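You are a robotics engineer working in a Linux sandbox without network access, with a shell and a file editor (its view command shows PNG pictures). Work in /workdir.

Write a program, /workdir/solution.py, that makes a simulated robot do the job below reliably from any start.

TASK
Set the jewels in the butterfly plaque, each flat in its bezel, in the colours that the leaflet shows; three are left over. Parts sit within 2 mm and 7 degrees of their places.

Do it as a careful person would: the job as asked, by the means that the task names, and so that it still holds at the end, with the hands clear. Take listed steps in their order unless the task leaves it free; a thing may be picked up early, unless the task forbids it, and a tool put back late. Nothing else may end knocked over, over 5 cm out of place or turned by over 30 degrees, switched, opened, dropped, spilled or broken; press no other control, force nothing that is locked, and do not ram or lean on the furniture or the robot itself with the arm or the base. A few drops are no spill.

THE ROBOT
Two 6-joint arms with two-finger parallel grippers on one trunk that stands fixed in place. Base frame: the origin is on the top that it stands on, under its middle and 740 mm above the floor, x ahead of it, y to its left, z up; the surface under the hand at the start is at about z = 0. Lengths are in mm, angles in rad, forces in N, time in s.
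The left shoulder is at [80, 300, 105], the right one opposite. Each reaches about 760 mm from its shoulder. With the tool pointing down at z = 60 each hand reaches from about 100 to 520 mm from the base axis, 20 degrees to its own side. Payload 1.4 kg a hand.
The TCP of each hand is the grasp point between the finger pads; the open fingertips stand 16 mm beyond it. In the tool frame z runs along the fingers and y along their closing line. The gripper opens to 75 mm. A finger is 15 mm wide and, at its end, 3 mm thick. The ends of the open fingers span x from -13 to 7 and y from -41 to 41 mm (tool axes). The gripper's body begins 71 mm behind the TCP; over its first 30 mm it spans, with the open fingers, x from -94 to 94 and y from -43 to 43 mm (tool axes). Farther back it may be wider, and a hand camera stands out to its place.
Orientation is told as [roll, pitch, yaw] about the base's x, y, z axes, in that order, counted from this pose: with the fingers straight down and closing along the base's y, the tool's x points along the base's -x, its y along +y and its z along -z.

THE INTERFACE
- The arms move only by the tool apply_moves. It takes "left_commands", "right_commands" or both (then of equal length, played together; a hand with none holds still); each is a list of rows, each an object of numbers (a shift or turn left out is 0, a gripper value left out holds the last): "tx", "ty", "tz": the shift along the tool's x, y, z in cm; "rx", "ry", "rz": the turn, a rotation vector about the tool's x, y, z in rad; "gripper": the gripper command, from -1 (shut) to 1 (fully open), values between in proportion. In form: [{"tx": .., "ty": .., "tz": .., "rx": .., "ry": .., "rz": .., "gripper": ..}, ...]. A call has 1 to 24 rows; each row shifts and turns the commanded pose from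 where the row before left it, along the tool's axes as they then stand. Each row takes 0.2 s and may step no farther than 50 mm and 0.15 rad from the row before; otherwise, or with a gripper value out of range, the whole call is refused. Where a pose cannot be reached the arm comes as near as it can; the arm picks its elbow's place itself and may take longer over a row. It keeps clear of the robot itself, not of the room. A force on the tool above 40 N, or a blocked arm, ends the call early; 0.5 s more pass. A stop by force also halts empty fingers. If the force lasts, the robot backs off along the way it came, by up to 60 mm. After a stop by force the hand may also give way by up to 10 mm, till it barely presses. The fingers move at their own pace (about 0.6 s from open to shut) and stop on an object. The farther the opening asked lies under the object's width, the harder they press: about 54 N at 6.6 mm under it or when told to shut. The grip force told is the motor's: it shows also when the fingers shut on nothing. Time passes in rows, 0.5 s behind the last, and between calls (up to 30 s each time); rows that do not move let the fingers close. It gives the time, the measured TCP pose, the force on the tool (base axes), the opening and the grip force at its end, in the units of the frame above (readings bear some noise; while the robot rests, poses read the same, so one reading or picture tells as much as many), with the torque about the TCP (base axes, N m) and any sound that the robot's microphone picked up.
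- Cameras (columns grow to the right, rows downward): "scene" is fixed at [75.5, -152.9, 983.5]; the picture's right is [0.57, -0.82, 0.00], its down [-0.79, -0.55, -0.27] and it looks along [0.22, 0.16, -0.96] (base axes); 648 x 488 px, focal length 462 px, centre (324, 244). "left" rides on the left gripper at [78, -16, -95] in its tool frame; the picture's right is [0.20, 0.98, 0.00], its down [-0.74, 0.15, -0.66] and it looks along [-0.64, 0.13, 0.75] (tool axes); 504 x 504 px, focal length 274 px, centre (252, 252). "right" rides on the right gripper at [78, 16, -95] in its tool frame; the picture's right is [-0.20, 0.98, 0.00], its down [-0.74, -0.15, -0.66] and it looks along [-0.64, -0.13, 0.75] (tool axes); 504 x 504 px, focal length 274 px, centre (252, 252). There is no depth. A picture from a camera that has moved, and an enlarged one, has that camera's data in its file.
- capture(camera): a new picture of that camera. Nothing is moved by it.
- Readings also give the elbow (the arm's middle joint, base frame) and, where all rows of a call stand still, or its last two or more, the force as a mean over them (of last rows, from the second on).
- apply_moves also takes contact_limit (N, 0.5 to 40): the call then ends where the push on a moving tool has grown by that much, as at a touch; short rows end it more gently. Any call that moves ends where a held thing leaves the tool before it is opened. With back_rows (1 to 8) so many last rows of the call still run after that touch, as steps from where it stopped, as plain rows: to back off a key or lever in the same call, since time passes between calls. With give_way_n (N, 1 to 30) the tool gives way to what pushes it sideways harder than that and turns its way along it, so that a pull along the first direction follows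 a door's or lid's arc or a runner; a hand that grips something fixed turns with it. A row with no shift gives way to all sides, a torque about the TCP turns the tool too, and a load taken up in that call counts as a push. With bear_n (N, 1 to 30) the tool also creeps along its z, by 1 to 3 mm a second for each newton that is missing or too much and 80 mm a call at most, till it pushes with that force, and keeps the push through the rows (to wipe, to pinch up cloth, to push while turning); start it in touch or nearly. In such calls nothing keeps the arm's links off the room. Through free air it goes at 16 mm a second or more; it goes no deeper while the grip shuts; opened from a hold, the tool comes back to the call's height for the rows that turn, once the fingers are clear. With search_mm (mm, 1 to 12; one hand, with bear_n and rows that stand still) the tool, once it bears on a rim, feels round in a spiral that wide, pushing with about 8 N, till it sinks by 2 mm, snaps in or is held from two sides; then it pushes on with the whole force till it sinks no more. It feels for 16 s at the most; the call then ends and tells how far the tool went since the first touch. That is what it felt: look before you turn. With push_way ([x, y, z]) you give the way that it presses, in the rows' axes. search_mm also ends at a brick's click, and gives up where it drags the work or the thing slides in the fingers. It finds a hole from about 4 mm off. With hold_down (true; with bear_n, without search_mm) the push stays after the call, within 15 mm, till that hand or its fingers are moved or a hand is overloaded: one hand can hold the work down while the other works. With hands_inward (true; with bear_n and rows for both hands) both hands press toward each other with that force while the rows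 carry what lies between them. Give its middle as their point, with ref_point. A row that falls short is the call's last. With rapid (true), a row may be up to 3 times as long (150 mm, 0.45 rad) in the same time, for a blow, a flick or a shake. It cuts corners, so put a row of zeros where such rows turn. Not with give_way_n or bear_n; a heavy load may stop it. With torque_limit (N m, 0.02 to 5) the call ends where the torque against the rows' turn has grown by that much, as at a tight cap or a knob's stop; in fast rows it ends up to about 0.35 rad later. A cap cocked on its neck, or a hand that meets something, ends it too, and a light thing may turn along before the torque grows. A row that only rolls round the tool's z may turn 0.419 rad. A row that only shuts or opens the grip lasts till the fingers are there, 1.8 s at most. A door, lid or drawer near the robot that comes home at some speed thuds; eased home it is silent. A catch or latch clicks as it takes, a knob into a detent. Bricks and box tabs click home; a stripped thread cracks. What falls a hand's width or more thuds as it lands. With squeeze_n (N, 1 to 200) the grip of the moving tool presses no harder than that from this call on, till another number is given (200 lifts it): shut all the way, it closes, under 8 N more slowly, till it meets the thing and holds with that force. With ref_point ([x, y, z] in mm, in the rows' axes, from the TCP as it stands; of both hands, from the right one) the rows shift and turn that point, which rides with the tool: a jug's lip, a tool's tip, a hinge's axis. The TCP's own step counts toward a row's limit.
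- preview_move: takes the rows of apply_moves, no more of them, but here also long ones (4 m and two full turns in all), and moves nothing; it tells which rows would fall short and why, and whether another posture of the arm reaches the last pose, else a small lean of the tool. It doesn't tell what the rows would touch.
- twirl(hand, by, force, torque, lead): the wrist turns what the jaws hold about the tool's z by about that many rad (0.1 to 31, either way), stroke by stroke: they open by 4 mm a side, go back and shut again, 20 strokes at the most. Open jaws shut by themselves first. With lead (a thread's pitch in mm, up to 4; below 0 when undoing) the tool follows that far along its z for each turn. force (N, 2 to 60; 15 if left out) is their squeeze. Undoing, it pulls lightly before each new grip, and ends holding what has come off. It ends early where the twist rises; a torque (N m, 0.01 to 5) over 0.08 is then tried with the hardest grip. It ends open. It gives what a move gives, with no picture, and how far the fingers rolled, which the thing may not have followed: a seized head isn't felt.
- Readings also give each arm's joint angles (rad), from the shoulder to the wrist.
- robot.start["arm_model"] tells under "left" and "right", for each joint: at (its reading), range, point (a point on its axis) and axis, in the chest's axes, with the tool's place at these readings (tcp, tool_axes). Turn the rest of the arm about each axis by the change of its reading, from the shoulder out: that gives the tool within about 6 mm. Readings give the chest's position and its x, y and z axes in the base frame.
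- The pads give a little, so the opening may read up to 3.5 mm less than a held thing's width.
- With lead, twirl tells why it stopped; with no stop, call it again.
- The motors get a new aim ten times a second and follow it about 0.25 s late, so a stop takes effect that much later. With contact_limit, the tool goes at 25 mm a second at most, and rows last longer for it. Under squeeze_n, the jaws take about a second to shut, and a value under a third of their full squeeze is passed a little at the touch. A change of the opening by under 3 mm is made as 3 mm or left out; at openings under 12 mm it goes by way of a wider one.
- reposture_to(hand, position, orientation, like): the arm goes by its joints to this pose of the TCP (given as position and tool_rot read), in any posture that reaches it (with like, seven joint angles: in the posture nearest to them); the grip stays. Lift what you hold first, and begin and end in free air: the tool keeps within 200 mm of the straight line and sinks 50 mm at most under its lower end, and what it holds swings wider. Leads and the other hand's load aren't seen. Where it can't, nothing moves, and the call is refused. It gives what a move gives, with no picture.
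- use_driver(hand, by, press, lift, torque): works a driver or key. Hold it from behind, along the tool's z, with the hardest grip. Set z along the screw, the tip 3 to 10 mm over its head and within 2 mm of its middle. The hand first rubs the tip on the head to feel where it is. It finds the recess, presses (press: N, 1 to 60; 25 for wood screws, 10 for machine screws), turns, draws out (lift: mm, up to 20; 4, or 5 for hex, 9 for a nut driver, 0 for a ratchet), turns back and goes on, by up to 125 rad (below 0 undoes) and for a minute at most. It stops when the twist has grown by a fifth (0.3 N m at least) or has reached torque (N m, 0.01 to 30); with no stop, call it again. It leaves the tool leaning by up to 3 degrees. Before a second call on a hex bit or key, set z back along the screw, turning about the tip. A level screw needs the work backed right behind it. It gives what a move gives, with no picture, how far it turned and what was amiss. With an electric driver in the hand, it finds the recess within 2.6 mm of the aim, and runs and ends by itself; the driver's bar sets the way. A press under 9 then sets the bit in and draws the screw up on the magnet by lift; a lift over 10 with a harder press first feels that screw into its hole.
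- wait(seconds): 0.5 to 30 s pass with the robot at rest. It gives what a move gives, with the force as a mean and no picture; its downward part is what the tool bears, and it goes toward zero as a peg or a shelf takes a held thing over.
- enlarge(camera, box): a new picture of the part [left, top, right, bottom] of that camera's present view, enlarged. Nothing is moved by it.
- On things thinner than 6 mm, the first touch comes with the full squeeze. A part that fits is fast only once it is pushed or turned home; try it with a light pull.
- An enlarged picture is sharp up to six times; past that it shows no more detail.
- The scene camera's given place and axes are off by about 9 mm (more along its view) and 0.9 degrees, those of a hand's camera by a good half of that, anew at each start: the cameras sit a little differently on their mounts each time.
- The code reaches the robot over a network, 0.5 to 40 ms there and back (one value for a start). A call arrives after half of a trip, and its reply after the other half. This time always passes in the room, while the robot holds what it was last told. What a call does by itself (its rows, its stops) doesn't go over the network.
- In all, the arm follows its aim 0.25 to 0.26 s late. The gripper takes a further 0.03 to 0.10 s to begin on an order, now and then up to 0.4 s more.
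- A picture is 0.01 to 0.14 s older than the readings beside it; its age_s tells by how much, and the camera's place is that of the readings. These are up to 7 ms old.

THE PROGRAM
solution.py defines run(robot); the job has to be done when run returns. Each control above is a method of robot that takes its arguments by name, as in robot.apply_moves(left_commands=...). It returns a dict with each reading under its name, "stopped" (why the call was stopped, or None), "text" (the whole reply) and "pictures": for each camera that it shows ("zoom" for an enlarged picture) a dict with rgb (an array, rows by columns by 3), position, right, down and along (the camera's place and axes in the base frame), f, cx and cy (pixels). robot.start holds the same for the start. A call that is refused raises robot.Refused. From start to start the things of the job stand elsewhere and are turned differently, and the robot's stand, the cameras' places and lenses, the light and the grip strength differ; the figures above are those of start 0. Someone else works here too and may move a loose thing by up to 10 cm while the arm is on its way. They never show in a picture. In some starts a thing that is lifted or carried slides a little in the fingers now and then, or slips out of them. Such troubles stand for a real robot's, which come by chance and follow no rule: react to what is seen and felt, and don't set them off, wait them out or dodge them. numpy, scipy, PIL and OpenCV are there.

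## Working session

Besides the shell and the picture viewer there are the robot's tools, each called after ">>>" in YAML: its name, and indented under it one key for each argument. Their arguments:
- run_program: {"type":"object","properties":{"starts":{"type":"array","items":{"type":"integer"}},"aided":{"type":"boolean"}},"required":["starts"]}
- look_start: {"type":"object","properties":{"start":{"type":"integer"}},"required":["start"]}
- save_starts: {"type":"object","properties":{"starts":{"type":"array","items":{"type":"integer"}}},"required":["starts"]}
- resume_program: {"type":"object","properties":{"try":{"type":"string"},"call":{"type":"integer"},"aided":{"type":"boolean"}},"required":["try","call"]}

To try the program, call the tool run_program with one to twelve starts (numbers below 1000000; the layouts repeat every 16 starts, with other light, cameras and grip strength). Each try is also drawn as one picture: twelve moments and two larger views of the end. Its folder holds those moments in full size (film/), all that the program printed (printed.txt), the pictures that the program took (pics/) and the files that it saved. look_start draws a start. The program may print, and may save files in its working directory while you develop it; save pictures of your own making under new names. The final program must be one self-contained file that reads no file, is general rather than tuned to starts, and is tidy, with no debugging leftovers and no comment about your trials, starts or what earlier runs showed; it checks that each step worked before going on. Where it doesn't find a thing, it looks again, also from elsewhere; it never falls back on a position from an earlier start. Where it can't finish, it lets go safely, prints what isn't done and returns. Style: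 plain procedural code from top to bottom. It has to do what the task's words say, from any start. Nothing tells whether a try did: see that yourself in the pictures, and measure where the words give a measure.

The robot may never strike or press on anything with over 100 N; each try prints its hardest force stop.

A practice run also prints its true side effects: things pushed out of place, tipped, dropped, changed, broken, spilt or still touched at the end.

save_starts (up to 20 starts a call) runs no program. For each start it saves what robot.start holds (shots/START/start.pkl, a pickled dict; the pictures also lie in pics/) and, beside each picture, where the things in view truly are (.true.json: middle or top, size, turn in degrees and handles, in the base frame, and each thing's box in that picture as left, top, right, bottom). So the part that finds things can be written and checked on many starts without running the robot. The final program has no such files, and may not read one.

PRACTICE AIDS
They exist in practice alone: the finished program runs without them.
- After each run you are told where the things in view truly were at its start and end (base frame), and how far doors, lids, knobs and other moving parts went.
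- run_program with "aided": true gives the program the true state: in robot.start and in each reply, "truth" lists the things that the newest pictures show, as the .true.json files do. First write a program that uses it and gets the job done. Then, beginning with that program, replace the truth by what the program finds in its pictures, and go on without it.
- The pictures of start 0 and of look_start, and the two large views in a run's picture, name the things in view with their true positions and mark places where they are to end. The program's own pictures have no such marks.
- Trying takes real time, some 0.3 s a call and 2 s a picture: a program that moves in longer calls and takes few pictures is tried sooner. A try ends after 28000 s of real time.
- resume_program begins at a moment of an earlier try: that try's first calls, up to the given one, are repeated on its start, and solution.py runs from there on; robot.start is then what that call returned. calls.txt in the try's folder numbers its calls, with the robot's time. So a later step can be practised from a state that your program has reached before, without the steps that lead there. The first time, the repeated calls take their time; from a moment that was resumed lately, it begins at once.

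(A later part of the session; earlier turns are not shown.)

```bash
cd /workdir; cat src/60_calibration.py src/65_leaflet.py src/70_survey.py
```

```text
# ---------------------------------------------------------------- where things are

TRAVEL_HEIGHT, MAST_CLEAR = 62.0, 110.0
NEAR, FAR = np.array([[5, 5, 3, 0.015, 0.015, 0.02], [22, 22, 12, 0.06, 0.06, 0.08]])  # how far off the plaque may seem
VIEW_NOISE = np.array([0.9, 0.9, 0.6, 0.004, 0.004, 0.004])  # the play of the gears, which no reading shows
VIEWPOINTS = [(80, 0.9, (60, 0)), (80, -0.9, (-60, 0)), (70, 0, (0, 40)), (70, 0, (0, -40)), (70, 0.5, (-40, 0)),
              (70, -0.5, (40, 0)), (90, 1.3, (0, 0)), (90, -1.3, (0, 0))]  # height, turn of the hand, aim on the plaque


def upright_hand(arm, radius, bearing, height, turn=0.0, pitch=0.0):
    """A pose of the hand, told from the arm's foot."""
    place = SHOULDERS[arm.side] * [1, 1, 0] + rot_z(bearing) @ [radius, 0, height]
    return pose(place, rot_z(bearing) @ rot_y(pitch) @ rot_z(turn))


def bearing_of(arm, place):
    offset = place[:2] - SHOULDERS[arm.side][:2]
    return np.linalg.norm(offset), np.arctan2(offset[1], offset[0])


def room_for(arm, hand):
    """How easily the arm takes a pose: above 0 it is within its joints' ranges and clear of the robot."""
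    q = joints_for(arm, hand)
    if joint_margin(q) < 0:
        return -1.0
    told = forward(q)
    gaps = [from_foot(told, CAMERA_POINT) - CAMERA_CLEAR, from_foot(told, BODY_POINT) - BODY_CLEAR]
    gaps += [np.linalg.norm((carry(told, point) + SHOULDERS[arm.side])[:2]) - MAST_CLEAR for point in (CAMERA_POINT, (0, 0, 0))]
    return min(joint_margin(q) - 0.06, q[2] - ELBOW_STRETCHED, min(gaps) / 200)


def lift(arm):
    """Raises the hand straight up, or by the shoulder alone where the arm is too far stretched for that."""
    hand = hand_of(arm)
    rise = TRAVEL_HEIGHT - hand[2, 3]
    if rise > 8:
        goal = raised(hand, rise)
        if joint_margin(joints_for(arm, goal)) < 0.03:
            radius, bearing = bearing_of(arm, hand[:3, 3])
            shoulder = pose(SHOULDERS[arm.side], rot_z(bearing))
            goal = shoulder @ pose(axes=rot_y(-rise / radius)) @ inverse(shoulder) @ hand
        move(arm, goal, 15.0)


def park(job, arm):
    """Swings an arm outward, just as far as it takes to leave the plaque free."""
    if not arm.parked:
        swing = 0 if job.plaque is None else np.arcsin(np.clip((arm.outward * job.plaque[1, 3] + 40) / 250, 0, 0.85))
        lift(arm)
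        move(arm, upright_hand(arm, 250, arm.outward * swing, TRAVEL_HEIGHT if arm.held else 100))
        arm.parked = job.plaque is not None


def travel(job, arm, hand):
    """Goes to a pose above the things on the table, with the other arm out of the way."""
    for other in job.arms:
        if other is not arm:
            park(job, other)
    lift(arm)
    settle(arm, hand, within=5.0)


def look_at(job, arm, place):
    """Holds the camera high, with a place on the table in the part of its view that the fingers leave free."""
    radius, bearing = bearing_of(arm, np.array(place))
    pitch = np.clip(0.3 - np.arctan2(radius - 170, 250), -0.7, 0.2)
    hands = [upright_hand(arm, 220 - 120 * pitch, bearing, height - 220 * pitch, pitch=pitch) for height in (140, 120, 100, 80)]
    travel(job, arm, max(hands, key=lambda hand: min(room_for(arm, hand), 0.02)))


def free_arms(job, place):
    """The arms that hold nothing, the one nearest to a place first."""
    return sorted((arm for arm in job.arms if not arm.held), key=lambda arm: bearing_of(arm, np.array(place))[0])


def fit_plaque(arm, picture, expected, spreads):
    """The plaque's pose in a hand camera's frame, sought ever farther from where it is expected; or None."""
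    for spread in spreads:
        X = track_plaque(picture, expected if spread is None else catch_plaque(picture, expected, spread), fingers_of(arm))
        if X is not None:
            return X
    return None


def find_plaque(job):
    """Looks for the plaque from above: where it was, and then across the table. Returns the arm that saw it."""
    for place in ([] if job.plaque is None else [job.plaque[:2, 3]]) + [(280, y) for y in (50, 250, -150)]:
        for arm in free_arms(job, place):
            look_at(job, arm, place)
            guess = inverse(camera_of(arm)) @ guess_plaque(take_picture(job.robot, arm.side), camera_of(arm))
            X = fit_plaque(arm, picture_of(job.robot, arm.side, carry(guess, plaque_corners(25))), guess, [FAR / 2, FAR, NEAR])
            if X is not None:
                job.plaque = levelled(camera_of(arm) @ X, PLAQUE_TOP)
                for other in job.arms:
                    other.parked = False
                return arm
    raise Setback("the plaque is nowhere to be seen")


def see_plaque(job, arm, spreads):
    """The plaque's pose as a hand camera shows it. It corrects the arm's model, or the plaque's place if that changed."""
    expected = inverse(camera_of(arm)) @ job.plaque
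    X = fit_plaque(arm, picture_of(job.robot, arm.side, carry(expected, plaque_corners(45))), expected, spreads)
    if X is None:
        return None

    def misfit(model):
        return to_vector(inverse(hand_of(arm, model)) @ job.plaque @ inverse(mount_of(arm, model) @ X))

    noise = VIEW_NOISE * max(np.linalg.norm(X[:3, 3]) / 220, 1)
    if not learn(arm, misfit, noise):
        if not job.calibrated or tilt_of(camera_of(arm) @ X) > 0.05:
            return None
        job.plaque = levelled(camera_of(arm) @ X, PLAQUE_TOP)
        learn(arm, misfit, noise)
    return camera_of(arm) @ X


def find_fingertip(picture, pixel):
    """The end of a dark finger that points up into a bright part of the picture, near a pixel."""
    level, scale = blurred(picture["rgb"].max(-1), 1.0), picture["f"] / 140
    rows, columns = np.indices(level.shape)
    window = (abs(columns - pixel[0]) < 16 * scale) & (abs(rows - pixel[1]) < 14 * scale)
    dark, bright = np.percentile(level[window], [4, 70])
    mask = cv2.morphologyEx(((level < 0.65 * dark + 0.35 * bright) & window).astype(np.uint8), cv2.MORPH_OPEN, disc(1.2 * scale))
    labels = ndimage.label(mask)[0]
    finger = labels == np.bincount(labels[labels > 0], minlength=2)[1:].argmax() + 1
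    if bright < 1.6 * dark or finger.sum() < 10 * scale ** 2 or rows[finger].min() < pixel[1] - 13 * scale:
        return None
    top = rows[finger].min()
    return np.array([columns[finger & (rows < top + 0.7 * scale)].mean(), top - 0.5])


def see_fingertips(arm, sightings):
    """Adds where the camera shows each open fingertip. Once two views agree on both, it learns how the camera sits."""
    tips = np.array([(FINGER_SECTIONS[0][1], side * (arm.opening / 2 + 1.8), 0) for side in (1, -1)])
    for tip, rays in zip(carry(inverse(mount_of(arm)), tips), sightings):
        picture = picture_of(arm.robot, arm.side, [tip])
        pixel = find_fingertip(picture, project(picture, tip))
        if pixel is not None:
            rays.append(ray_of(picture, pixel))
    agreed = [[(a + b) / 2 for a, b in combinations(rays, 2) if np.linalg.norm(a - b) < 0.003] for rays in sightings]

    def misfit(model):
        seen = carry(inverse(mount_of(arm, model)), tips)
        return (seen / seen[:, 2:] - [np.median(rays, 0) for rays in agreed])[:, :2].ravel() * 140

    return all(agreed) and learn(arm, misfit, np.full(4, 0.3))


def view_plaque(job, arm, height, turn, shift):
    """Looks at the plaque from close by, if possible behind the fingertips. Returns whether it fitted the arm's model."""
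    radius, bearing = bearing_of(arm, carry(job.plaque, [*shift, 0]))
    for pitch, short in [(0, 0), (0, -35), (-0.2, 0), (0, 35), (-0.2, 35), (-0.4, 0), (-0.4, 40), (-0.55, 40),
                         (-0.55, 90), (-0.55, 140), (-0.55, 190)]:
        hand = upright_hand(arm, radius - short, bearing, PLAQUE_TOP, turn, pitch)
        way = hand[:3, :3] @ CAMERA_MOUNTS[arm.side][:3, 3]
        hand[:3, 3] += way * (height - PLAQUE_TOP) / way[2]
        if room_for(arm, hand) > 0.02:
            travel(job, arm, hand)
            return see_plaque(job, arm, [FAR, FAR / 2, FAR * 1.6]) is not None
    return False


def view_from_above(job, arm):
    look_at(job, arm, job.plaque[:2, 3])
    return see_plaque(job, arm, [FAR, FAR / 2, FAR * 1.6]) is not None


def learn_arm(job, arm):
    """Looks at the plaque and the fingertips from several sides, to learn where the hand truly is."""
    views, tips_seen, sightings = view_from_above(job, arm), False, ([], [])
    for count, (height, turn, shift) in enumerate(VIEWPOINTS):
        if count - views < 3 and view_plaque(job, arm, height if views else 100, turn, shift):
            views += 1
            tips_seen = tips_seen or see_fingertips(arm, sightings)
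            if views >= 4 and tips_seen:
                return
    raise Setback(f"the views of the {arm.side} hand camera do not agree")


def calibrate(job):
    """Finds the plaque and learns both arms' models. The first view is repeated to tell that the plaque lay still."""
    for arm in job.arms:
        arm.model, arm.doubt = np.zeros(len(MODEL_SPREAD)), np.diag(MODEL_SPREAD ** 2)
    first = find_plaque(job)
    learn_arm(job, first)
    foot = foot_of(first, first.model)
    shift = pose(SHOULDERS[first.side]) @ inverse(levelled(foot, SHOULDERS[first.side][2]))
    job.plaque, first.model[:6] = shift @ job.plaque, to_vector(pose(-SHOULDERS[first.side]) @ shift @ foot)
    learn_arm(job, next(arm for arm in job.arms if arm is not first))
    if not view_from_above(job, first):
        raise Setback("the plaque did not lie still")
    job.calibrated = True


# ---------------------------------------------------------------- the leaflet

BEZEL_MIDDLES = np.array([carry(seat, [*SHAPES[bezel[0]].outline.mean(0), 0])[:2] for bezel, seat in zip(BEZELS, SEATS)])


def colourful_places(picture, count):
    """Pixels around which many different colours lie close together, the most varied first."""
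    colours = picture["colours"]
    variety = sum(np.tanh(blurred((abs(colours) > 0.2) & (hue_gap(np.angle(colours), hue) < 0.3), 12) * 100)
                  for hue in np.linspace(-np.pi, np.pi, 12, endpoint=False))
    return [pixel for pixel, _ in peaks(variety, 35, count)]


def match_drawing(picture):
    """Finds the drawing of the finished plaque. Returns the hue that it shows in each bezel, or None."""
    blobs = coloured_blobs(picture, 6)
    blobs = sorted(blobs, key=lambda blob: -cv2.contourArea(blob.outline))[:70]
    if len(blobs) < len(BEZELS):
        return None
    middles = np.array([blob.middle for blob in blobs])
    areas = np.array([cv2.contourArea(blob.outline) for blob in blobs])
    corners = np.c_[BEZEL_MIDDLES, np.ones(len(BEZELS))]
    triples = np.indices([len(blobs)] * 3).reshape(3, -1).T
    maps = np.linalg.inv(corners[[0, 3, 4]]) @ middles[triples]
    squares = -np.linalg.det(maps[:, :2])
    plausible = (abs(np.log(areas[triples] / np.maximum(330 * squares, 1e-3)[:, None])) < 1).all(1)
    plausible &= (maps[:, :2] ** 2).sum((1, 2)) < 3.5 * squares
    if not plausible.any():
        return None
    maps, scales = maps[plausible], np.sqrt(squares[plausible])
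    gaps, nearest = cKDTree(middles).query(corners @ maps)
    gaps /= scales[:, None]
    best = np.minimum(gaps, 14).sum(1).argmin()
    close = gaps[best] < 14
    if close.sum() < len(BEZELS) - 1:
        return None
    drawn = cv2.findHomography(BEZEL_MIDDLES[close], middles[nearest[best]][close])[0]
    pixels = cv2.perspectiveTransform(BEZEL_MIDDLES[:, None] + np.vstack([[0, 0], ellipse(6, 2.5, 2.5), ellipse(12, 5, 5)]), drawn)
    errors = np.linalg.norm(pixels[:, 0] - middles[nearest[best]], axis=1) / scales[best]
    colours = (sample(picture["colours"].real, pixels) + 1j * sample(picture["colours"].imag, pixels)).mean(1)
    if errors[close].max() > 5 or abs(colours).min() < 0.18 or abs(np.exp(1j * np.angle(colours)).mean()) > 0.6:
        return None
    return np.angle(colours)


def leaflet_hues(robot, camera):
    for pixel in colourful_places(take_picture(robot, camera), 6):
        hues = match_drawing(take_picture(robot, camera, [pixel], 122))
        if hues is not None:
            return hues
    return None


def read_leaflet(job):
    """The hue for each bezel. Where the scene camera cannot make them out, the hand cameras look behind the plaque."""
    job.hues = leaflet_hues(job.robot, "scene")
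    for aside in (0, -150, 150):
        place = job.plaque[:2, 3] + [330, aside]
        for arm in free_arms(job, place):
            if job.hues is None:
                look_at(job, arm, place)
                job.hues = leaflet_hues(job.robot, arm.side)


# ---------------------------------------------------------------- finding the jewels

# How far off a jewel's pose may be:
RESTING, FALLEN, IN_HAND = np.array([[2, 2, 3, 0.04, 0.04, 0.1], [2, 2, 3, 0.15, 0.15, 0.12], [3, 3, 3, 0.08, 0.08, 0.08]])


def from_plaque(job, places):
    """How far places lie outside the plaque's edge; below 0 they lie on the plaque."""
    return (abs(carry(inverse(job.plaque), places)[..., :2]) - PLAQUE_HALF).max(-1)


def pose_of(job, jewel):
    return jewel.pose if jewel.seat is None else job.plaque @ SEATS[jewel.seat]


def place_of(job, picture, camera, pixel):
    """The middle of a jewel that shows at a pixel: on the plaque, or else beside it."""
    place = on_level(picture, camera, pixel, PLAQUE_TOP + 11)
    return place if from_plaque(job, place) < 5 else on_level(picture, camera, pixel, TRAY_FLOOR + 10)


def new_jewel(shape, hue, T):
    return SimpleNamespace(shape=shape, hue=hue, pose=T, seat=None, inspected=False)


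def identify_upright(job, arm, picture, spot):
    """The jewel that explains a coloured spot best if it rests on its base; or None."""
    camera = camera_of(arm)
    on_plaque = from_plaque(job, place_of(job, picture, camera, spot.middle)) < 0
    floor, spread = (PLAQUE_TOP + BEZEL_HEIGHT / 2, FALLEN) if on_plaque else (TRAY_FLOOR, RESTING)
    matches = sorted((match_outline(picture, camera, spot, shape, floor) for shape in SHAPES.values()), key=lambda match: match[0])
    best = (0.2, None)
    for misfit, shape, T in matches[:3]:
        if misfit < matches[0][0] + 0.6:
            score, X = find_jewel(picture, shape.top, spot.hue, inverse(camera) @ T, spread, fingers_of(arm))
            best = max(best, (score - 0.1 * misfit, new_jewel(shape, spot.hue, camera @ X)), key=lambda fit: fit[0])
    return best[1]


def identify(job, arm, place, hue, within, shape=None):
    """Looks closely for a jewel of a colour near a place. If its shape is given, it may lie any way up."""
    camera = camera_of(arm)
    picture = picture_of(job.robot, arm.side, carry(inverse(camera), ring(pose(place), within + 24, 0)))
    spots = [(on_level(picture, camera, spot.middle, place[2]), spot) for spot in jewel_spots(picture, camera)
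             if hue_gap(spot.hue, hue) < 0.25]
    spots = sorted((pair for pair in spots if np.linalg.norm(pair[0] - place) < within), key=lambda pair: np.linalg.norm(pair[0] - place))
    jewel = identify_upright(job, arm, picture, spots[0][1]) if spots else None
    if shape is None or jewel and jewel.shape is shape:
        return jewel
    for middle in [place] + [middle for middle, _ in spots[:1]]:
        score, X = find_tumbled(picture, shape.whole, hue, inverse(camera) @ pose(middle), fingers_of(arm))
        if score > 0.5:
            return new_jewel(shape, hue, camera @ X)
    return None


def is_known(job, place, hue, within):
    return any(apart(pose_of(job, jewel) @ JEWEL_MIDDLE, pose(place)) < within and hue_gap(jewel.hue, hue) < 0.3 for jewel in job.jewels)


def note_jewel(job, arm, place, hue, index):
    """Adds the jewel near a place to the known ones, if there is a new one. With an index it has to fit that bezel."""
    camera = camera_of(arm)
    around = carry(inverse(camera), ring(pose(place), 16, 0))
    wide = job.robot.start["pictures"][arm.side]
    clear = in_picture(wide, project(wide, around), 3).all() and not behind_fingers(fingers_of(arm), around).any()
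    if clear and not is_known(job, place, hue, 20 if index is None else 13) and apart(camera, pose(place)) < 1.5 * camera[2, 3]:
        jewel = identify(job, arm, place, hue, 14, None if index is None else SHAPES[BEZELS[index][0]])
        if jewel and not is_known(job, (jewel.pose @ JEWEL_MIDDLE)[:3, 3], hue, 13):
            job.jewels.append(jewel)


def note_coloured(job, arm, index=None):
    """Notes the jewels beside the plaque that show by their colour; or those for one bezel, wherever they lie."""
    camera, picture = camera_of(arm), take_picture(job.robot, arm.side)
    for spot in jewel_spots(picture, camera):
        place = place_of(job, picture, camera, spot.middle)
        if from_plaque(job, place) > 15 if index is None else hue_gap(job.hues[index], spot.hue) < 0.4:
            note_jewel(job, arm, place, spot.hue, index)


def note_strays(job, arm, place, index):
    """A jewel that lies upside down shows little colour. This looks at whatever else is unexplained around a place."""
    view = inverse(camera_of(arm))
    picture = picture_of(job.robot, arm.side, carry(view, ring(pose((*place, 0)), 110)))
    plaque = fit_plaque(arm, picture, view @ job.plaque, [None, NEAR])
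    bodies = fingers_of(arm) + [carry(view @ pose_of(job, jewel), jewel.shape.whole.corners) for jewel in job.jewels]
    scale = picture["f"] / carry(view, (*place, 0))[2]
    for pixel in odd_pixels(picture, scale, view @ job.plaque if plaque is None else plaque, bodies, 4):
        if is_short(job, index):
            note_jewel(job, arm, place_of(job, picture, camera_of(arm), pixel), job.hues[index], index)


def forget(job, jewel):
    job.jewels = [other for other in job.jewels if other is not jewel]


def forget_around(job, T):
    """Something was moved near a place, maybe a whole tray: what lay loose there has to be found anew."""
    job.jewels = [jewel for jewel in job.jewels if jewel.seat is not None or apart(jewel.pose, T) > 250]
    job.vacated = [place for place in job.vacated if apart(place, T) > 250]
    job.last_missed = T[:2, 3]


def fits(job, jewel, index):
    return jewel.shape.name == BEZELS[index][0] and hue_gap(jewel.hue, job.hues[index]) < 0.4


def fitting_jewels(job, index):
    return [jewel for jewel in job.jewels if jewel.seat is None and fits(job, jewel, index)]


def empty_bezels(job):
    return [index for index in range(len(BEZELS)) if all(jewel.seat != index for jewel in job.jewels)]


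def is_short(job, index):
    """Whether fewer jewels for a bezel are known than the plaque still needs of that kind."""
    alike = [other for other in empty_bezels(job)
             if BEZELS[other][0] == BEZELS[index][0] and hue_gap(job.hues[other], job.hues[index]) < 0.4]
    return len(fitting_jewels(job, index)) < len(alike)


def beside_plaque(job, aside, distances):
    """Each arm, with places to look at on its own side of the plaque."""
    return [(arm, (x, job.plaque[1, 3] + arm.outward * aside)) for arm in job.arms for x in distances]


def survey_trays(job):
    for arm, place in beside_plaque(job, 280, (420, 280, 150)):
        look_at(job, arm, place)
        note_coloured(job, arm)


def search_jewels(job, index):
    """The loose jewels for a bezel. While one is missing it looks from place to place, first where one was lost."""
    views = [(arm, job.last_missed) for arm in free_arms(job, job.last_missed)]
    views += beside_plaque(job, 230, (330, 180, 520)) + beside_plaque(job, 0, (180, 330, 520)) + beside_plaque(job, 340, (400, 220))
    for arm, place in views:
        if is_short(job, index):
            look_at(job, arm, place)
            note_coloured(job, arm, index)
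        if is_short(job, index):
            note_strays(job, arm, place, index)
    return fitting_jewels(job, index)
```

```bash
cd /workdir; cat src/80_planning.py src/85_handling.py src/90_job.py
```

```text
# ---------------------------------------------------------------- choosing the hand and the grip

GRIP_HEIGHT = 6.2  # of the fingertips over a jewel's base: above the bezel's rim, on the jewel's upright sides
PITCHES = (0, -0.12, 0.12, -0.24, 0.24, -0.36, 0.36, -0.48, 0.48)
LEANS = ((-0.82, 0.58), (-0.68, 0.5), (-0.5, 0.35), (-0.25, 0.15))  # ranges of the hand's pitch for setting a jewel down
CLEARANCE = 8.0  # between an open finger and the jewel
# Outer points of the fingers and the camera; y counts from the finger's inner side.
HAND_OUTLINE = [(22, 8, 30), (52, 16, 52), (88, 22, 68), (-12, 22, 70), (-85, 8, 104), (-100, 8, 120)]
WRIST_POINT = (41.5, 0, 230)


def setting_grips(shape):
    """Grips for an upright jewel: the pose of the hand in the jewel's frame, the jewel's width there and a cost."""
    return [SimpleNamespace(width=width, spoilt=False, cost=3 * abs(pitch) + 6 * pitch ** 2 + 0.02 * width,
                            hand=pose((shape.grip_x, 0, GRIP_HEIGHT + 4.5 * abs(pitch)), rot_z(yaw) @ rot_y(pitch)))
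            for yaw, width in shape.grips for pitch in PITCHES]


def rescuing_grips(shape, T):
    """Grips from all sides, for a jewel that lies tipped or in a tight place and has to be set down elsewhere first.

    The farther the hand leans toward the crown, the more upright it can set the jewel down."""
    heading = T[:, 2] if abs(T[2, 2]) < 0.95 else T[:, 0]
    middles = [flat_pose(*(T @ JEWEL_MIDDLE)[:3, 3], np.arctan2(heading[1], heading[0]) + k * np.pi / 12) for k in range(24)]
    spans = np.array([carry(inverse(middle) @ T, shape.whole.corners)[:, 1] for middle in middles])
    widths = np.ptp(spans, axis=1)
    skews = abs(np.roll(widths, 1) - np.roll(widths, -1)) / widths
    for middle, span, width, skew in zip(middles, spans, widths, skews):
        for lean in {0, *np.ravel(LEANS)}:
            hand = inverse(T) @ middle @ pose((0, span.min() + width / 2, 0), rot_y(lean)) @ pose((0, 0, -2.5))
            cost = 4 + 3 * tilt_of(hand) ** 2 + 6 * abs(hand[2, 1]) + 8 * skew - 0.02 * max(width, 26)
            yield SimpleNamespace(width=width, spoilt=True, hand=hand, cost=cost)


def alike_poses(shape, T):
    """The poses in which a jewel looks the same."""
    return [T @ flat_pose(0, 0, 0, 2 * np.pi * k / shape.folds) for k in range(shape.folds)]


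def open_points(hand, width, points):
    """Points of one finger and the same of the other, opened for a jewel."""
    return carry(hand, [(x, side * (width / 2 + CLEARANCE + y), z) for x, y, z in points for side in (1, -1)])


def crowding(job, jewel, T, grip):
    """A cost for fingertips near the floor or other jewels. It is infinite where the hand or the wrist would touch something."""
    hand, bottom = T @ grip.hand, carry(T, jewel.shape.whole.corners)[:, 2].min()
    tips = open_points(hand, grip.width, [(x, y, 0) for x in (-6, 0, 7) for y in (-6, 4)])
    outline = open_points(hand, grip.width, HAND_OUTLINE)
    others = cKDTree(np.vstack([[1e4, 1e4]] + [carry(pose_of(job, other), other.shape.top.edge_points[::3])[:, :2] for other in job.jewels
                                               if other is not jewel and apart(pose_of(job, other), hand) < 200]))
    tips_over, outline_over = (points[:, 2] - np.where(from_plaque(job, points) < 3, PLAQUE_TOP, bottom) for points in (tips, outline))
    outline_over -= 7 * (others.query(outline[:, :2])[0] < 25)
    ahead, aside, _ = carry(hand, WRIST_POINT) - job.plaque[:3, 3]
    at_leaflet = abs(aside) < 280 and ahead > max(190, hand[0, 3] - job.plaque[0, 3] + 45)
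    if tips_over.min() < 0 or outline_over.min() < 13 or at_leaflet or abs(aside) > 530:
        return np.inf
    return 0.5 * max(5 - others.query(tips[:, :2])[0].min(), 0) ** 2 + 0.15 * max(4 - tips_over.min(), 0) ** 2


def stance_cost(job, arm, jewel, T, grip):
    """How hard it is for an arm to have a jewel at the pose T. What was tried before costs more."""
    hand = T @ grip.hand
    if tilt_of(hand) > 1.0 or room_for(arm, hand) <= 0:
        return np.inf
    room = min(room_for(arm, hand), room_for(arm, raised(hand, TRAVEL_HEIGHT - hand[2, 3])))
    if room <= 0:
        return np.inf
    cost = 0.12 * joints_for(arm, hand)[5] ** 2 + 3 * max(0.2 - room, 0) + bearing_of(arm, hand[:3, 3])[0] / 1000
    cost += 0.6 * sum(apart(hand, tried) < 15 and abs(hand - tried)[:3, :3].max() < 0.2 for tried in job.tried)
    return cost + 4 * hand[2, 1] ** 2 + crowding(job, jewel, T, grip)


def best_stance(job, arm, jewel, T, grip):
    """The easiest way for an arm to have a jewel at the pose T: its cost, and the one of the alike poses to take."""
    return min(((stance_cost(job, arm, jewel, alike, grip), alike) for alike in alike_poses(jewel.shape, T)), key=lambda stance: stance[0])


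def best_transfer(job, jewel, start, goal, limit=np.inf):
    """The best arm and grip to take a jewel up at one pose and, if a goal is given, to set it down there."""
    best = SimpleNamespace(cost=limit, arm=None)
    grips = setting_grips(jewel.shape) if tilt_of(start) < TIPPED else []
    if goal is None:
        grips += rescuing_grips(jewel.shape, start)
    for grip in sorted(grips, key=lambda grip: grip.cost):
        for arm in job.arms:
            if grip.cost < best.cost:
                cost, alike = best_stance(job, arm, jewel, start, grip)
                if goal is not None and cost + grip.cost < best.cost:
                    cost += best_stance(job, arm, jewel, goal, grip)[0]
                if cost + grip.cost < best.cost:
                    best = SimpleNamespace(cost=cost + grip.cost, arm=arm, grip=grip, jewel=jewel, start=alike)
    return best


def resting_places(job, jewel):
    """Free places for a jewel: where jewels were taken from the trays, and the bare table beside and before the plaque."""
    others = [pose_of(job, other) for other in job.jewels if other is not jewel]
    table = [pose((x, y, 0)) for x in range(140, int(job.plaque[0, 3]) + 100, 50) for y in range(-350, 351, 50)]
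    table = [T for T in table if 45 < from_plaque(job, T[:3, 3]) < 160
             and all(apart(T, other) > 110 for other in job.vacated + [other.pose for other in job.jewels if other.seat is None])]
    return [T for T in job.vacated + table if from_plaque(job, T[:3, 3]) > 35 and all(apart(T, other) > 50 for other in others)]


def resting_poses(arm, place):
    """Poses of the held jewel on a place: level, or as near to that as the hand can lean."""
    pitch = np.arctan2(-arm.grip.hand[2, 0], arm.grip.hand[2, 2])
    for lean in {np.clip(pitch, *limits) for limits in LEANS}:
        T = pose(axes=rot_y(lean) @ arm.grip.hand[:3, :3].T) @ inverse(JEWEL_MIDDLE)
        T = raised(T, -carry(T, arm.held.shape.whole.corners)[:, 2].min())
        yield from (flat_pose(*place[:3, 3], yaw) @ T for yaw in np.arange(0, 6.2, np.pi / 6))


def best_relay(job, arm, goal):
    """Where to set down the held jewel, if possible so that it comes to rest upright and can be brought to the goal."""
    best, jewel = (np.inf, None), arm.held
    relays = [(stance_cost(job, arm, jewel, T, arm.grip) + 8 * tilt_of(T) + apart(T, hand_of(arm)) / 1000, T, place[2, 3])
              for place in resting_places(job, jewel) for T in resting_poses(arm, place)]
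    for cost, T, floor in sorted(relays, key=lambda relay: relay[0])[:120]:
        if cost < best[0] and goal is not None:
            limit = min(best[0] - cost + 1e-6, 6.0)
            cost += limit if tilt_of(T) > 0.7 else best_transfer(job, jewel, levelled(T, floor), goal, limit).cost
        best = min(best, (cost, T), key=lambda relay: relay[0])
    return best[1]


# ---------------------------------------------------------------- taking and setting

SQUEEZE = 20.0


def nearest_alike(shape, T, model):
    return min(alike_poses(shape, T), key=lambda alike: abs(yaw_of(inverse(model) @ alike)))


def go_above(job, arm, hand):
    job.tried.append(hand)
    travel(job, arm, raised(hand, TRAVEL_HEIGHT - hand[2, 3]))


def see_jewel(arm, jewel, T, spread):
    """Measures a jewel near the pose T with a hand camera. Returns its pose, or None."""
    X = inverse(camera_of(arm)) @ T
    picture = picture_of(arm.robot, arm.side, ring(pose((X @ JEWEL_MIDDLE)[:3, 3]), abs(jewel.shape.outline).max() + 10, 0))
    solid, tries = jewel.shape.whole if tilt_of(T) > TIPPED else jewel.shape.top, []
    for widening in (1, 2.5, 4):
        tries.append(find_jewel(picture, solid, jewel.hue, X, spread * np.minimum(widening, [2, 2, 2, 4, 4, 4]), fingers_of(arm)))
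        score, found = max(tries, key=lambda fit: fit[0])
        if score > 0.4:
            break
    return nearest_alike(jewel.shape, camera_of(arm) @ found, T) if score > 0.28 else None


def is_empty(arm):
    return arm.opening < 8


def see_held(arm):
    """Measures how the jewel sits between the fingers. A grip that would not get it into a bezel is spoilt."""
    if is_empty(arm):
        raise Setback("the jewel is not between the fingers")
    T = see_jewel(arm, arm.held, hand_of(arm) @ inverse(arm.grip.hand), IN_HAND)
    if T is not None:
        arm.grip.hand = inverse(T) @ hand_of(arm)
    fingertips = carry(arm.grip.hand, [(x, y * arm.opening / 2, 0) for x in (-5, 5) for y in (-1, 1)])
    if T is None or tilt_of(arm.grip.hand) > 0.7 or fingertips[:, 2].min() < 1.5:
        arm.grip.spoilt = True


def pick(job, plan):
    """Takes up a jewel, after the hand camera has shown the fingers at its sides."""
    arm, jewel, grip = plan.arm, plan.jewel, plan.grip
    set_fingers(arm, MAX_OPENING)
    go_above(job, arm, plan.start @ grip.hand)
    seen = identify(job, arm, (plan.start @ JEWEL_MIDDLE)[:3, 3], jewel.hue, 28, jewel.shape)
    if seen is None:
        forget_around(job, plan.start)
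        survey_trays(job)
        raise Setback("the jewel is not where it was")
    T = jewel.pose = nearest_alike(jewel.shape, seen.pose, plan.start)
    if abs(yaw_of(inverse(plan.start) @ T)) > 0.3 or np.linalg.norm((T - plan.start)[2, :3]) > 0.12:
        raise Setback("the jewel lies turned")
    set_fingers(arm, grip.width + 2 * CLEARANCE)
    settle(arm, raised(T @ grip.hand, 18), within=2.5)
    for attempt in range(6):
        settle(arm, (levelled(T, T[2, 3]) if tilt_of(T) < 0.06 else T) @ grip.hand, within=1.5, step=10.0)
        T = see_jewel(arm, jewel, T, RESTING * [1.5, 1.5, 1, 1, 1, 1])
        if T is None:
            raise Setback("the jewel is not between the open fingers")
        jewel.pose = T
        error = to_vector(inverse(T @ grip.hand) @ hand_of(arm))
        error[2] = hand_of(arm)[2, 3] - (T @ grip.hand)[2, 3]
        if (abs(error) < np.array([2.0, 2.5, 1.6, 0.06, 0.06, 0.06]) * (1 + 0.1 * attempt)).all():
            break
    else:
        raise Setback("the fingers do not come to the jewel's sides")
    arm.held, arm.grip = jewel, grip
    set_fingers(arm, 0, squeeze_n=SQUEEZE)
    if tilt_of(T) < 0.1 and from_plaque(job, T[:3, 3]) > 35 and all(apart(T, place) > 30 for place in job.vacated):
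        job.vacated.append(T)
    move(arm, raised(hand_of(arm), 15), 10.0)
    see_held(arm)


def let_go(arm):
    """Opens the fingers just clear of the jewel, and raises them off it."""
    jewel, arm.held = arm.held, None
    jewel.pose = hand_of(arm) @ inverse(arm.grip.hand)
    set_fingers(arm, arm.opening + 11)
    move(arm, raised(hand_of(arm), 16), 5.0)


def see_seat(job, arm, index, model, spreads):
    """The pose in which a jewel, turned about like the model, lies in a bezel, as the hand camera shows it."""
    plaque = see_plaque(job, arm, spreads)
    if plaque is None:
        find_plaque(job)
    if plaque is None or apart(plaque @ SEATS[index], model) > 15 or abs(yaw_of(inverse(plaque) @ job.plaque)) > 0.1:
        raise Setback("the plaque is not where it was")
    return nearest_alike(SHAPES[BEZELS[index][0]], plaque @ SEATS[index], model)


def misplacement(shape, T, seat):
    """How far a jewel is from its seat: sideways at its worst corner, and upward at its lowest and its highest."""
    corners = at_height(shape.outline, 0)
    offsets = carry(inverse(nearest_alike(shape, seat, T)) @ T, corners) - corners
    return np.linalg.norm(offsets[:, :2], axis=1).max(), offsets[:, 2].min(), offsets[:, 2].max()


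def see_misplacement(job, arm, index, seat, anew):
    """The seat, and how far aside of it and above it the held jewel is. With anew, the grip is measured too."""
    seat = see_seat(job, arm, index, seat, [None, NEAR, FAR])
    if anew:
        see_held(arm)
    if arm.grip.spoilt:
        raise Setback("the jewel has shifted in the fingers")
    aside, _, top = misplacement(arm.held.shape, hand_of(arm) @ inverse(arm.grip.hand), seat)
    return seat, aside, top


def sink(job, arm, index, seat):
    """Lines the jewel up over the rim and lowers it. Returns the seat, and whether the jewel went in."""
    for look in range(5):
        settle(arm, raised(seat, BEZEL_HEIGHT + 3) @ arm.grip.hand, within=1.0, step=6.0)
        seat, aside, top = see_misplacement(job, arm, index, seat, look == 0)
        if aside < 1.1 + 0.15 * look and top < BEZEL_HEIGHT + 6:
            break
    for deep_enough in (1.4, 2.2, 2.8):
        move(arm, raised(seat, -1.5) @ arm.grip.hand, 3.0, touching=True)
        seat, aside, top = see_misplacement(job, arm, index, seat, True)
        if top < deep_enough and aside < 2.0:
            return seat, True
    return seat, False


def is_seated(job, arm, jewel, index):
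    """Looks whether a jewel lies flat in a bezel, and notes where it is."""
    seat = see_seat(job, arm, index, job.plaque @ SEATS[index], [None, NEAR, FAR])
    T, jewel.seat = see_jewel(arm, jewel, seat, IN_HAND), None
    jewel.pose = seat if T is None else T
    aside, bottom, top = misplacement(jewel.shape, jewel.pose, seat)
    if T is not None and aside < 1.6 and top < 1.8 and top - bottom < 1.8:
        jewel.seat = index
    return jewel.seat is not None


def set_in_bezel(job, arm, index, seat):
    jewel = arm.held
    go_above(job, arm, seat @ arm.grip.hand)
    seat = see_misplacement(job, arm, index, seat, True)[0]
    settle(arm, raised(seat, 18) @ arm.grip.hand, within=2.0)
    for _ in range(4):
        seat, sunk = sink(job, arm, index, seat)
        if sunk:
            break
    else:
        arm.grip.spoilt = True
        raise Setback("the jewel does not sink into its bezel")
    let_go(arm)
    if not is_seated(job, arm, jewel, index):
        raise Setback("the jewel does not lie flat in its bezel")


def set_down(job, arm, T):
    """Sets the held jewel down at a free place."""
    if T is None:
        raise Setback("there is no free place for the jewel")
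    go_above(job, arm, T @ arm.grip.hand)
    see_held(arm)
    settle(arm, raised(T, 10) @ arm.grip.hand, within=2.5)
    move(arm, raised(T, -3) @ arm.grip.hand, 3.0, touching=True)
    let_go(arm)


# ---------------------------------------------------------------- the job

DIRECT_LIMIT = 5.0  # beyond this cost a jewel is rather set down on the way and taken anew


def advance(job, index):
    """Takes the next step toward filling a bezel. Returns False if there is no jewel for it."""
    seat = job.plaque @ SEATS[index]
    for arm in job.arms:
        if arm.held:
            cost, alike = best_stance(job, arm, arm.held, seat, arm.grip)
            if not fits(job, arm.held, index):
                set_down(job, arm, best_relay(job, arm, None))
            elif cost < DIRECT_LIMIT and not arm.grip.spoilt:
                set_in_bezel(job, arm, index, alike)
            else:
                set_down(job, arm, best_relay(job, arm, seat))
            return True
    jewels = search_jewels(job, index)
    if not jewels:
        return False
    jewels = [jewel for jewel in jewels if from_plaque(job, jewel.pose[:3, 3]) < 0] or jewels
    plans = [best_transfer(job, jewel, jewel.pose, seat, DIRECT_LIMIT) for jewel in jewels]
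    if not any(plan.arm for plan in plans):
        plans = [best_transfer(job, jewel, jewel.pose, None) for jewel in jewels]
    if not any(plan.arm for plan in plans):
        job.last_missed = jewels[0].pose[:2, 3]
        forget(job, jewels[0])
        raise Setback("no hand can get at the jewel")
    pick(job, min(plans, key=lambda plan: plan.cost))
    return True


def recover(job):
    """After a setback: raises the hands. A jewel that has left the fingers has to be found anew."""
    for arm in job.arms:
        if arm.held and is_empty(arm):
            job.last_missed = hand_of(arm)[:2, 3]
            forget(job, arm.held)
            arm.held = None
        lift(arm)
        if not arm.held:
            set_fingers(arm, MAX_OPENING)


def attempt(job, step, *arguments):
    """Takes a step. After a setback it recovers, and returns None."""
    try:
        return step(job, *arguments)
    except Setback as setback:
        print(f"Setback: {setback}")
    for _ in range(3):
        try:
            return recover(job)
        except Setback as setback:
            print(f"Setback: {setback}")


def fill(job, index):
    for _ in range(24):
        if index not in empty_bezels(job) or attempt(job, advance, index) is False:
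            break


def inspect(job, jewel):
    """Looks once more at a jewel that was set."""
    plan = best_transfer(job, jewel, pose_of(job, jewel), None)
    if plan.arm is None:
        return True
    set_fingers(plan.arm, MAX_OPENING)
    go_above(job, plan.arm, plan.start @ plan.grip.hand)
    return is_seated(job, plan.arm, jewel, jewel.seat)


def put_away(job, arm):
    if arm.held:
        set_down(job, arm, best_relay(job, arm, None))
    park(job, arm)
    return True


def run(robot):
    job = SimpleNamespace(robot=robot, arms=[make_arm(robot, side) for side in SHOULDERS], plaque=None, calibrated=False,
                          hues=None, jewels=[], vacated=[], tried=[], last_missed=(300, 0))
    for _ in range(5):
        if not job.calibrated:
            attempt(job, calibrate)
    for _ in range(2):
        if job.calibrated and job.hues is None:
            attempt(job, read_leaflet)
    for _ in range(3):
        if job.hues is not None and empty_bezels(job):
            attempt(job, survey_trays)
            for index in empty_bezels(job):
                fill(job, index)
            for jewel in 2 * list(job.jewels):
                if jewel.seat is not None and not jewel.inspected:
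                    jewel.inspected = attempt(job, inspect, jewel)
    for arm in job.arms:
        attempt(job, put_away, arm) or attempt(job, put_away, arm)
    for index in empty_bezels(job):
        print(f"Not done: the {BEZELS[index][0]} at {BEZELS[index][1:3]} on the plaque")
```

```bash
cd /workdir; cat build.sh dev/rec.py dev/x6.py dev/ed.py dev/t17.py dev/tr.py dev/t6.py dev/lg.py
```

```text
#!/bin/bash
cd /workdir
cat src/*.py > lib.py
if [ -n "$1" ]; then cat lib.py dev/rec.py "$@" > solution.py; else cp lib.py solution.py; fi
python3 -m py_compile solution.py


# ---- dev recorder
import pickle, time, traceback
LOG = []
STATE = dict(call=0, t=0)
def _slim(v):
    if isinstance(v, dict) and "rgb" in v:
        return {k: x for k, x in v.items() if k not in ("rgb", "colours")}
    if isinstance(v, SimpleNamespace):
        d = vars(v)
        if "grips" in d: return d["name"]
        if "edge_points" in d: return next((n, k) for n, sh in SHAPES.items() for k in ("top", "whole") if getattr(sh, k) is v)
        if "arms" in d: return dict(plaque=d.get("plaque"))
        return {k: _slim(x) for k, x in d.items() if k not in ("robot", "picture", "doubt")}
    if isinstance(v, (list, tuple)): return [_slim(x) for x in v]
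    if isinstance(v, np.ndarray): return v.copy()
    if isinstance(v, (int, float, str, bool, type(None), np.generic)): return v
    return None
class _Robot:
    def __init__(s, r): s.r = r; s.start = r.start; s.Refused = r.Refused
    def __getattr__(s, name):
        def call(**kw):
            STATE["call"] += 1
            if STATE["call"] > STATE.get("cap", 1100): raise RuntimeError("call cap")
            r = getattr(s.r, name)(**kw)
            STATE["t"] = r.get("t", STATE["t"])
            for p in r.get("pictures", {}).values(): p["call"] = STATE["call"]; p["camera"] = kw.get("camera")
            LOG.append(dict(kind=name, call=STATE["call"], kw=kw, r={k: v for k, v in r.items() if k != "pictures" and (k != "text" or r.get("stopped") or "out of reach" in v)}))
            return r
        return call
def _wrap(name):
    f = globals()[name]
    def g(*a, **k):
        e = dict(kind=name, call=STATE["call"], t=STATE["t"], args=_slim(a)); LOG.append(e)
        try:
            r = f(*a, **k)
        except Setback as x:
            e["error"] = str(x); raise
        e.update(result=_slim(r), end=STATE["call"], after=_slim(a[:2])); return r
    globals()[name] = g
for _n in ("track_plaque see_plaque find_jewel see_jewel see_held move set_fingers pick set_in_bezel set_down misplacement identify "
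           "find_tumbled fit_plaque see_fingertips find_fingertip calibrate find_plaque note_coloured note_strays fill read_leaflet leaflet_hues match_drawing check_plaque see_seat inspect recover is_seated plaque_has_moved let_go").split():
    if _n in globals(): _wrap(_n)
_print = print
def print(*a): _print(STATE['call'], *[str(x)[:400] for x in a])
_run = run
def run(robot):
    t0 = time.time()
    try:
        _run(_Robot(robot))
    except Exception:
        traceback.print_exc(); print(traceback.format_exc()[-400:])
    print("calls", STATE["call"], "robot time", STATE["t"], "real", round(time.time() - t0), "cpu", round(time.process_time()))
    pickle.dump(LOG, open("log.pkl", "wb"))


STATE["cap"] = 2600
_set = set_in_bezel; _done = set(); _rng = []
def set_in_bezel(job, arm, index, seat):
    if not _rng: _rng.append(np.random.default_rng(int(abs(job.plaque[0, 3]) * 1000)))
    rng = _rng[0]
    if index in _done: return _set(job, arm, index, seat)
    _done.add(index); jewel = arm.held
    for _ in range(300):
        p = jewel.pose[:3, 3] + (seat[:3, 3] - jewel.pose[:3, 3]) * rng.uniform(0.1, 1.0)
        r, b = bearing_of(arm, p)
        hand = upright_hand(arm, r, b, rng.uniform(58, 70), rng.uniform(-1, 1), rng.uniform(-0.6, 0.4)) @ pose(axes=rot_x(rng.choice([-1, 1]) * rng.uniform(0.3, 0.7)))
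        if room_for(arm, hand) > 0.03 and carry(hand, [(x, y, 70) for x in (-94, 94) for y in (-62, 62)])[:, 2].min() > 50 and carry(hand, WRIST_POINT)[0] < job.plaque[0, 3] + 170: break
    else:
        return _set(job, arm, index, seat)
    travel(job, arm, hand); set_fingers(arm, 75); move(arm, raised(hand_of(arm), 15)); set_fingers(arm, 0)
    LOG.append(dict(kind="drop", call=STATE["call"], index=index, p=p))
    raise Setback(f"DROP {index}")
_lines = []
def print(*a):
    s = " ".join(str(x) for x in a).replace("Setback: ", "").replace("the jewel ", "")
    _lines.append(f"{STATE['call']}:{s[:34] if 'Traceback' not in s and 'Error' not in s and not s.startswith('calls') else s}")
_run2 = run
def run(robot):
    _run2(robot); _print(" | ".join(_lines))
def sub(path,a,b):
    path='/workdir/src/'+path
    s=open(path).read();assert s.count(a)==1,(path,a,s.count(a));open(path,'w').write(s.replace(a,b))
def cut(path,a,b,new):
    path='/workdir/src/'+path
    s=open(path).read();i=s.index(a);j=s.index(b,i) if b else len(s);open(path,'w').write(s[:i]+new+s[j:])
from lg import *
NS=SimpleNamespace
ims=[]
def pitch(g): return np.arctan2(-g[2,0],g[2,2])
for n in sys.argv[2:]:
    L=load(n)
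    for k,e in enumerate(L):
        if e['kind'] in('pick','set_down') and any(w in e.get('error','') for w in sys.argv[1].split(',')):
            nxt=[x for x in L[k+1:] if x['kind']=='recover'][0]['call']
            F=[x for x in L[:k+60] if x['kind'] in('find_jewel','find_tumbled') and x['call']<=nxt][-1];p=F['args'][0];nm,part=F['args'][1]
            tr=[t for x in L[:k+60] if x['kind']=='enlarge' and x['call']<=nxt for t in x['r'].get('truth',[]) if nm in t['name']]
            if e['kind']=='pick': pl=e['args'][1];T=pl['start'];g=pl['grip']
            else: T=e['args'][2];g=e['args'][1]['grip']
            H=T@g['hand'];t=min(tr[::-1][:6],key=lambda t:np.linalg.norm(np.array(t['centre'])[:2]-T[:2,3])) if tr else {}
            W=[round(x['after'][0]['opening']) for x in L[k:k+60] if x['kind']=='set_fingers' and x['call']<nxt and 'after' in x]
            print(n,nxt,e['kind'],nm,'tilt %.0f'%np.degrees(tilt_of(T)),'true',t.get('tilt'),'z',t.get('centre',[0]*3)[2],'est %.0f'%(T@JEWEL_MIDDLE)[2,3],'w %.0f'%g['width'],W,'lean %.2f roll %.2f'%(pitch(H),H[2,1]),'fit %.2f'%F['result'][0],e['error'][-28:-8])
            P=pic(n,p);im=bright(P['rgb']);dots(im,jewel_edges(P,getattr(SHAPES[nm],part),F['result'][1],F['args'][-1])[1],(255,255,255),1.2);cv2.putText(im,f'{n} {nxt}',(5,25),0,0.9,(255,255,0),2);ims.append(im)
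show(ims[:24],6,size=252)
from lg import *
# usage: tr.py run from to  -> trace and picture sheet
n=sys.argv[1];a,b=(int(sys.argv[2]),int(sys.argv[3])) if len(sys.argv)>3 else (0,1e9)
L=load(n);ims={};NS=SimpleNamespace
for e in L:
    if not a<=e['call']<=b: continue
    k=e['kind'];r=e.get('result');err=e.get('error','')
    if k=='move':
        if err: print(e['call'],'move',err);continue
        A=NS(**e['after'][0]);H=hand_of(A);G=e['args'][1];print(e['call'],'  move',A.side[0],G[:3,3].round(1),'err',(H[:3,3]-G[:3,3]).round(1),vec(inverse(G)@H)[3:].round(1),'droop',(A.droop*1000).round(),'F',np.round([x for x in L if x['call']==e['end'] and x['kind']=='apply_moves'][0]['r'][A.side+'_wrist_force']))
    elif k=='apply_moves':
        if e['r']['stopped'] or 'text' in e['r']: print(e['call'],'STOP',e['r']['stopped'],e['r'].get('text','')[:300])
    elif k=='set_fingers': print(e['call'],'fingers',round(e['args'][1],1),'->',e.get('after',[{}])[0].get('opening'),err)
    elif k in('find_jewel','find_tumbled'):
        p=e['args'][0];P=pic(n,p);nm,part=e['args'][1];solid=getattr(SHAPES[nm],part);X0=e['args'][3];F=e['args'][-1]
        print(p['call'],'    '+k[5:],nm,part,'%.2f'%r[0],vec(inverse(X0)@r[1]).round(1).tolist())
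        im=bright(P['rgb']);dots(im,jewel_edges(P,solid,r[1],F)[1],(255,0,0) if r[0]<0.28 else (255,255,255),1.2)
        cv2.putText(im,str(p['call']),(5,25),0,0.9,(255,255,0),2);ims[p['call']]=im
    elif k=='see_plaque':
        print(e['call'],'    plaque',None if r is None else vec(inverse(e['after'][0]['plaque'])@r).round(1),'' if np.allclose(e['args'][0]['plaque'],e.get('after',e['args'])[0]['plaque']) else 'MOVED')
    elif k=='fit_plaque':
        if r is None: p=e['args'][1];im=png(n,p['call']);cv2.putText(im,str(p['call']),(5,25),0,0.9,(255,255,0),2);ims[p['call']]=im
    elif k=='see_held': print(e['call'],'    held',err or vec(inverse(e['after'][0]['grip']['hand'])).round(1))
    elif k=='misplacement': print(e['call'],'    off',vec(inverse(nearest_alike(SHAPES[e['args'][0]],e['args'][2],e['args'][1]))@e['args'][1]).round(1),np.round(r,1))
    elif k=='identify': print(e['call'],'identify',e['args'][1] and e['args'][1]['side'],e['args'][2].round(),round(np.degrees(e['args'][3])),None if r is None else (r['shape'],vec(r['pose'])[[0,1,5]].round()))
    elif k in('pick','set_in_bezel','set_down','fill','calibrate','see_fingertips','check_plaque'): print(e['call'],k.upper(),r if r is not None else '',err)
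if ims: show(list(ims.values())[-20:],5,size=302)
from lg import *
from truth import start
import time
NS=SimpleNamespace
names="blue red yellow teal teal pink pink purple purple orange orange green green".split()
def make(n):
    class R: pass
    R.start=start(n)
    T=pickle.load(open(f'/workdir/tmp/layout{n}.pkl','rb'));P=[t for t in T if 'plaque' in t['name']][0]
    job=NS(robot=R,arms=[make_arm(R,s) for s in SHOULDERS],vacated=[],tried=[])
    for a in job.arms: a.model=np.zeros(len(MODEL_SPREAD))
    job.plaque=flat_pose(*P['centre'][:2],20,np.radians(P['yaw']))
    job.jewels=[NS(col=t['name'].split()[0],shape=SHAPES[t['name'].split()[1]],seat=None,pose=flat_pose(*t['centre'][:2],4,np.radians(t['yaw']))) for t in T if t['name'].endswith('jewel')]
    return job
def pitch(g): return np.arctan2(-g[2,0],g[2,2])
if __name__=='__main__':
  for n in map(int,sys.argv[1:] or range(16)):
    job=make(n);out=[];t0=time.time()
    for i in range(13):
        J=[j for j in job.jewels if j.seat is None and j.col==names[i] and j.shape.name==BEZELS[i][0]]
        if not J: out.append('  ?  ');continue
        seat=job.plaque@SEATS[i]
        p=min([best_transfer(job,j,j.pose,seat,5) for j in J],key=lambda p:p.cost)
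        if p.arm: out.append('%s%.1f/%d'%(p.arm.side[0],p.cost,round(pitch(p.grip.hand)/.12)))
        else:
            p=min([best_transfer(job,j,j.pose,None) for j in J],key=lambda p:p.cost)
            if not p.arm: out.append('UNREACH');continue
            job.vacated.append(p.jewel.pose);p.arm.held,p.arm.grip=p.jewel,p.grip;t1=time.time();r=best_relay(job,p.arm,seat);p.arm.held=None
            out.append('RELAY(%s/%d %s>%.1f %.0fs)'%(p.arm.side[0],round(pitch(p.grip.hand)/.12),None if r is None else '%.1f'%tilt_of(r),best_transfer(job,p.jewel,levelled(r,4),seat,9).cost,time.time()-t1))
        job.vacated.append(p.jewel.pose);p.jewel.seat=i
    print(n,*out,round(time.time()-t0))
import sys,pickle,glob,json;sys.path.insert(0,'/workdir')
from lib import *
import lib
np.set_printoptions(suppress=True,linewidth=190,precision=2)
def folder(n):
    r,_,st=str(n).partition('/');return glob.glob(f'/workdir/runs/{int(r):03d}_start{st or "*"}')[0]
import functools
@functools.cache
def load(n): return pickle.load(open(folder(n)+'/log.pkl','rb'))
_F={}
def png(n,call):
    if n not in _F:
        fs=sorted((f for f in glob.glob(folder(n)+'/pics/*.png') if not f.split('/')[-1].startswith('000_')),key=lambda f:int(f.split('/')[-1].split('_')[0]))
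        _F[n]=dict(zip([e['call'] for e in load(n) if e['kind'] in('capture','enlarge')],fs))
    return cv2.imread(_F[n][call])[:,:,::-1].copy()
def pic(n,p):
    w=dict(rgb=cv2.imread(folder(n)+f'/pics/000_{p["camera"]}.png')[:,:,::-1]);return with_colours(dict(p,rgb=png(n,p['call'])),w)
def vec(T): return to_vector(T)*[1,1,1,57.3,57.3,57.3]
def show(ims,cols=4,name='a',size=378):
    ims=[cv2.resize(i,(size,int(size*i.shape[0]/i.shape[1])),interpolation=cv2.INTER_AREA) for i in ims];ims=[np.pad(i,((0,size-i.shape[0]),(0,0),(0,0))) for i in ims]
    ims+=[ims[0]*0]*(-len(ims)%cols);cv2.imwrite(f'/workdir/tmp/{name}.png',np.vstack([np.hstack(ims[i:i+cols]) for i in range(0,len(ims),cols)])[:,:,::-1])
def dots(im,uv,col=(255,0,0),r=1):
    for u in uv:
        if abs(u).max()<5000: cv2.circle(im,tuple(np.rint(u*8).astype(int).tolist()),int(r*8),col,-1,cv2.LINE_AA,3)
    return im
def bright(im,k=1.3): return (255*(im/255*k).clip(0,1)**0.75).astype(np.uint8)
def pic_at(n,call):
    png(n,call);f=_F[n][call];J=json.load(open(f[:-4]+'.json'))
    cam=[e for e in load(n) if e['call']==call and e['kind'] in('capture','enlarge')][0]['kw']['camera']
    return pic(n,dict(J,call=call,camera=cam))
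```

```bash
cd /workdir/dev; python3 t17.py "open fingers" 23/6 23/0 23/3 23/12
```

```text
23/6 888 pick teardrop tilt 179 true 180 z 8.0 est 10 w 28 [75, 46] lean -0.82 roll 0.00 fit 0.26 not between the open
23/6 937 pick teardrop tilt 179 true 180 z 8.0 est 9 w 28 [74, 44] lean -0.82 roll 0.00 fit 0.26 not between the open
23/6 953 pick teardrop tilt 179 true 180 z 8.0 est 9 w 29 [75, 45] lean -0.82 roll -0.00 fit 0.03 not between the open
23/6 966 pick teardrop tilt 179 true 180 z 8.0 est 9 w 28 [75, 44] lean -0.82 roll 0.00 fit 0.26 not between the open
23/6 976 pick teardrop tilt 179 true 180 z 8.0 est 10 w 27 [75, 42] lean -0.68 roll -0.00 fit 0.25 not between the open
23/6 992 pick teardrop tilt 180 true 180 z 8.0 est 9 w 28 [75, 44] lean -0.68 roll 0.00 fit 0.13 not between the open
23/0 1137 pick square tilt 8 true 0 z 28.0 est 32 w 19 [75, 35] lean -0.25 roll 0.06 fit 0.25 not between the open
23/3 1105 pick oval tilt 179 true 179 z 28.0 est 30 w 32 [75, 48] lean -0.82 roll 0.00 fit 0.15 not between the open
23/12 724 pick round tilt 1 true 0 z 12.0 est 12 w 21 [74, 37] lean -0.01 roll -0.00 fit 0.00 not between the open
```

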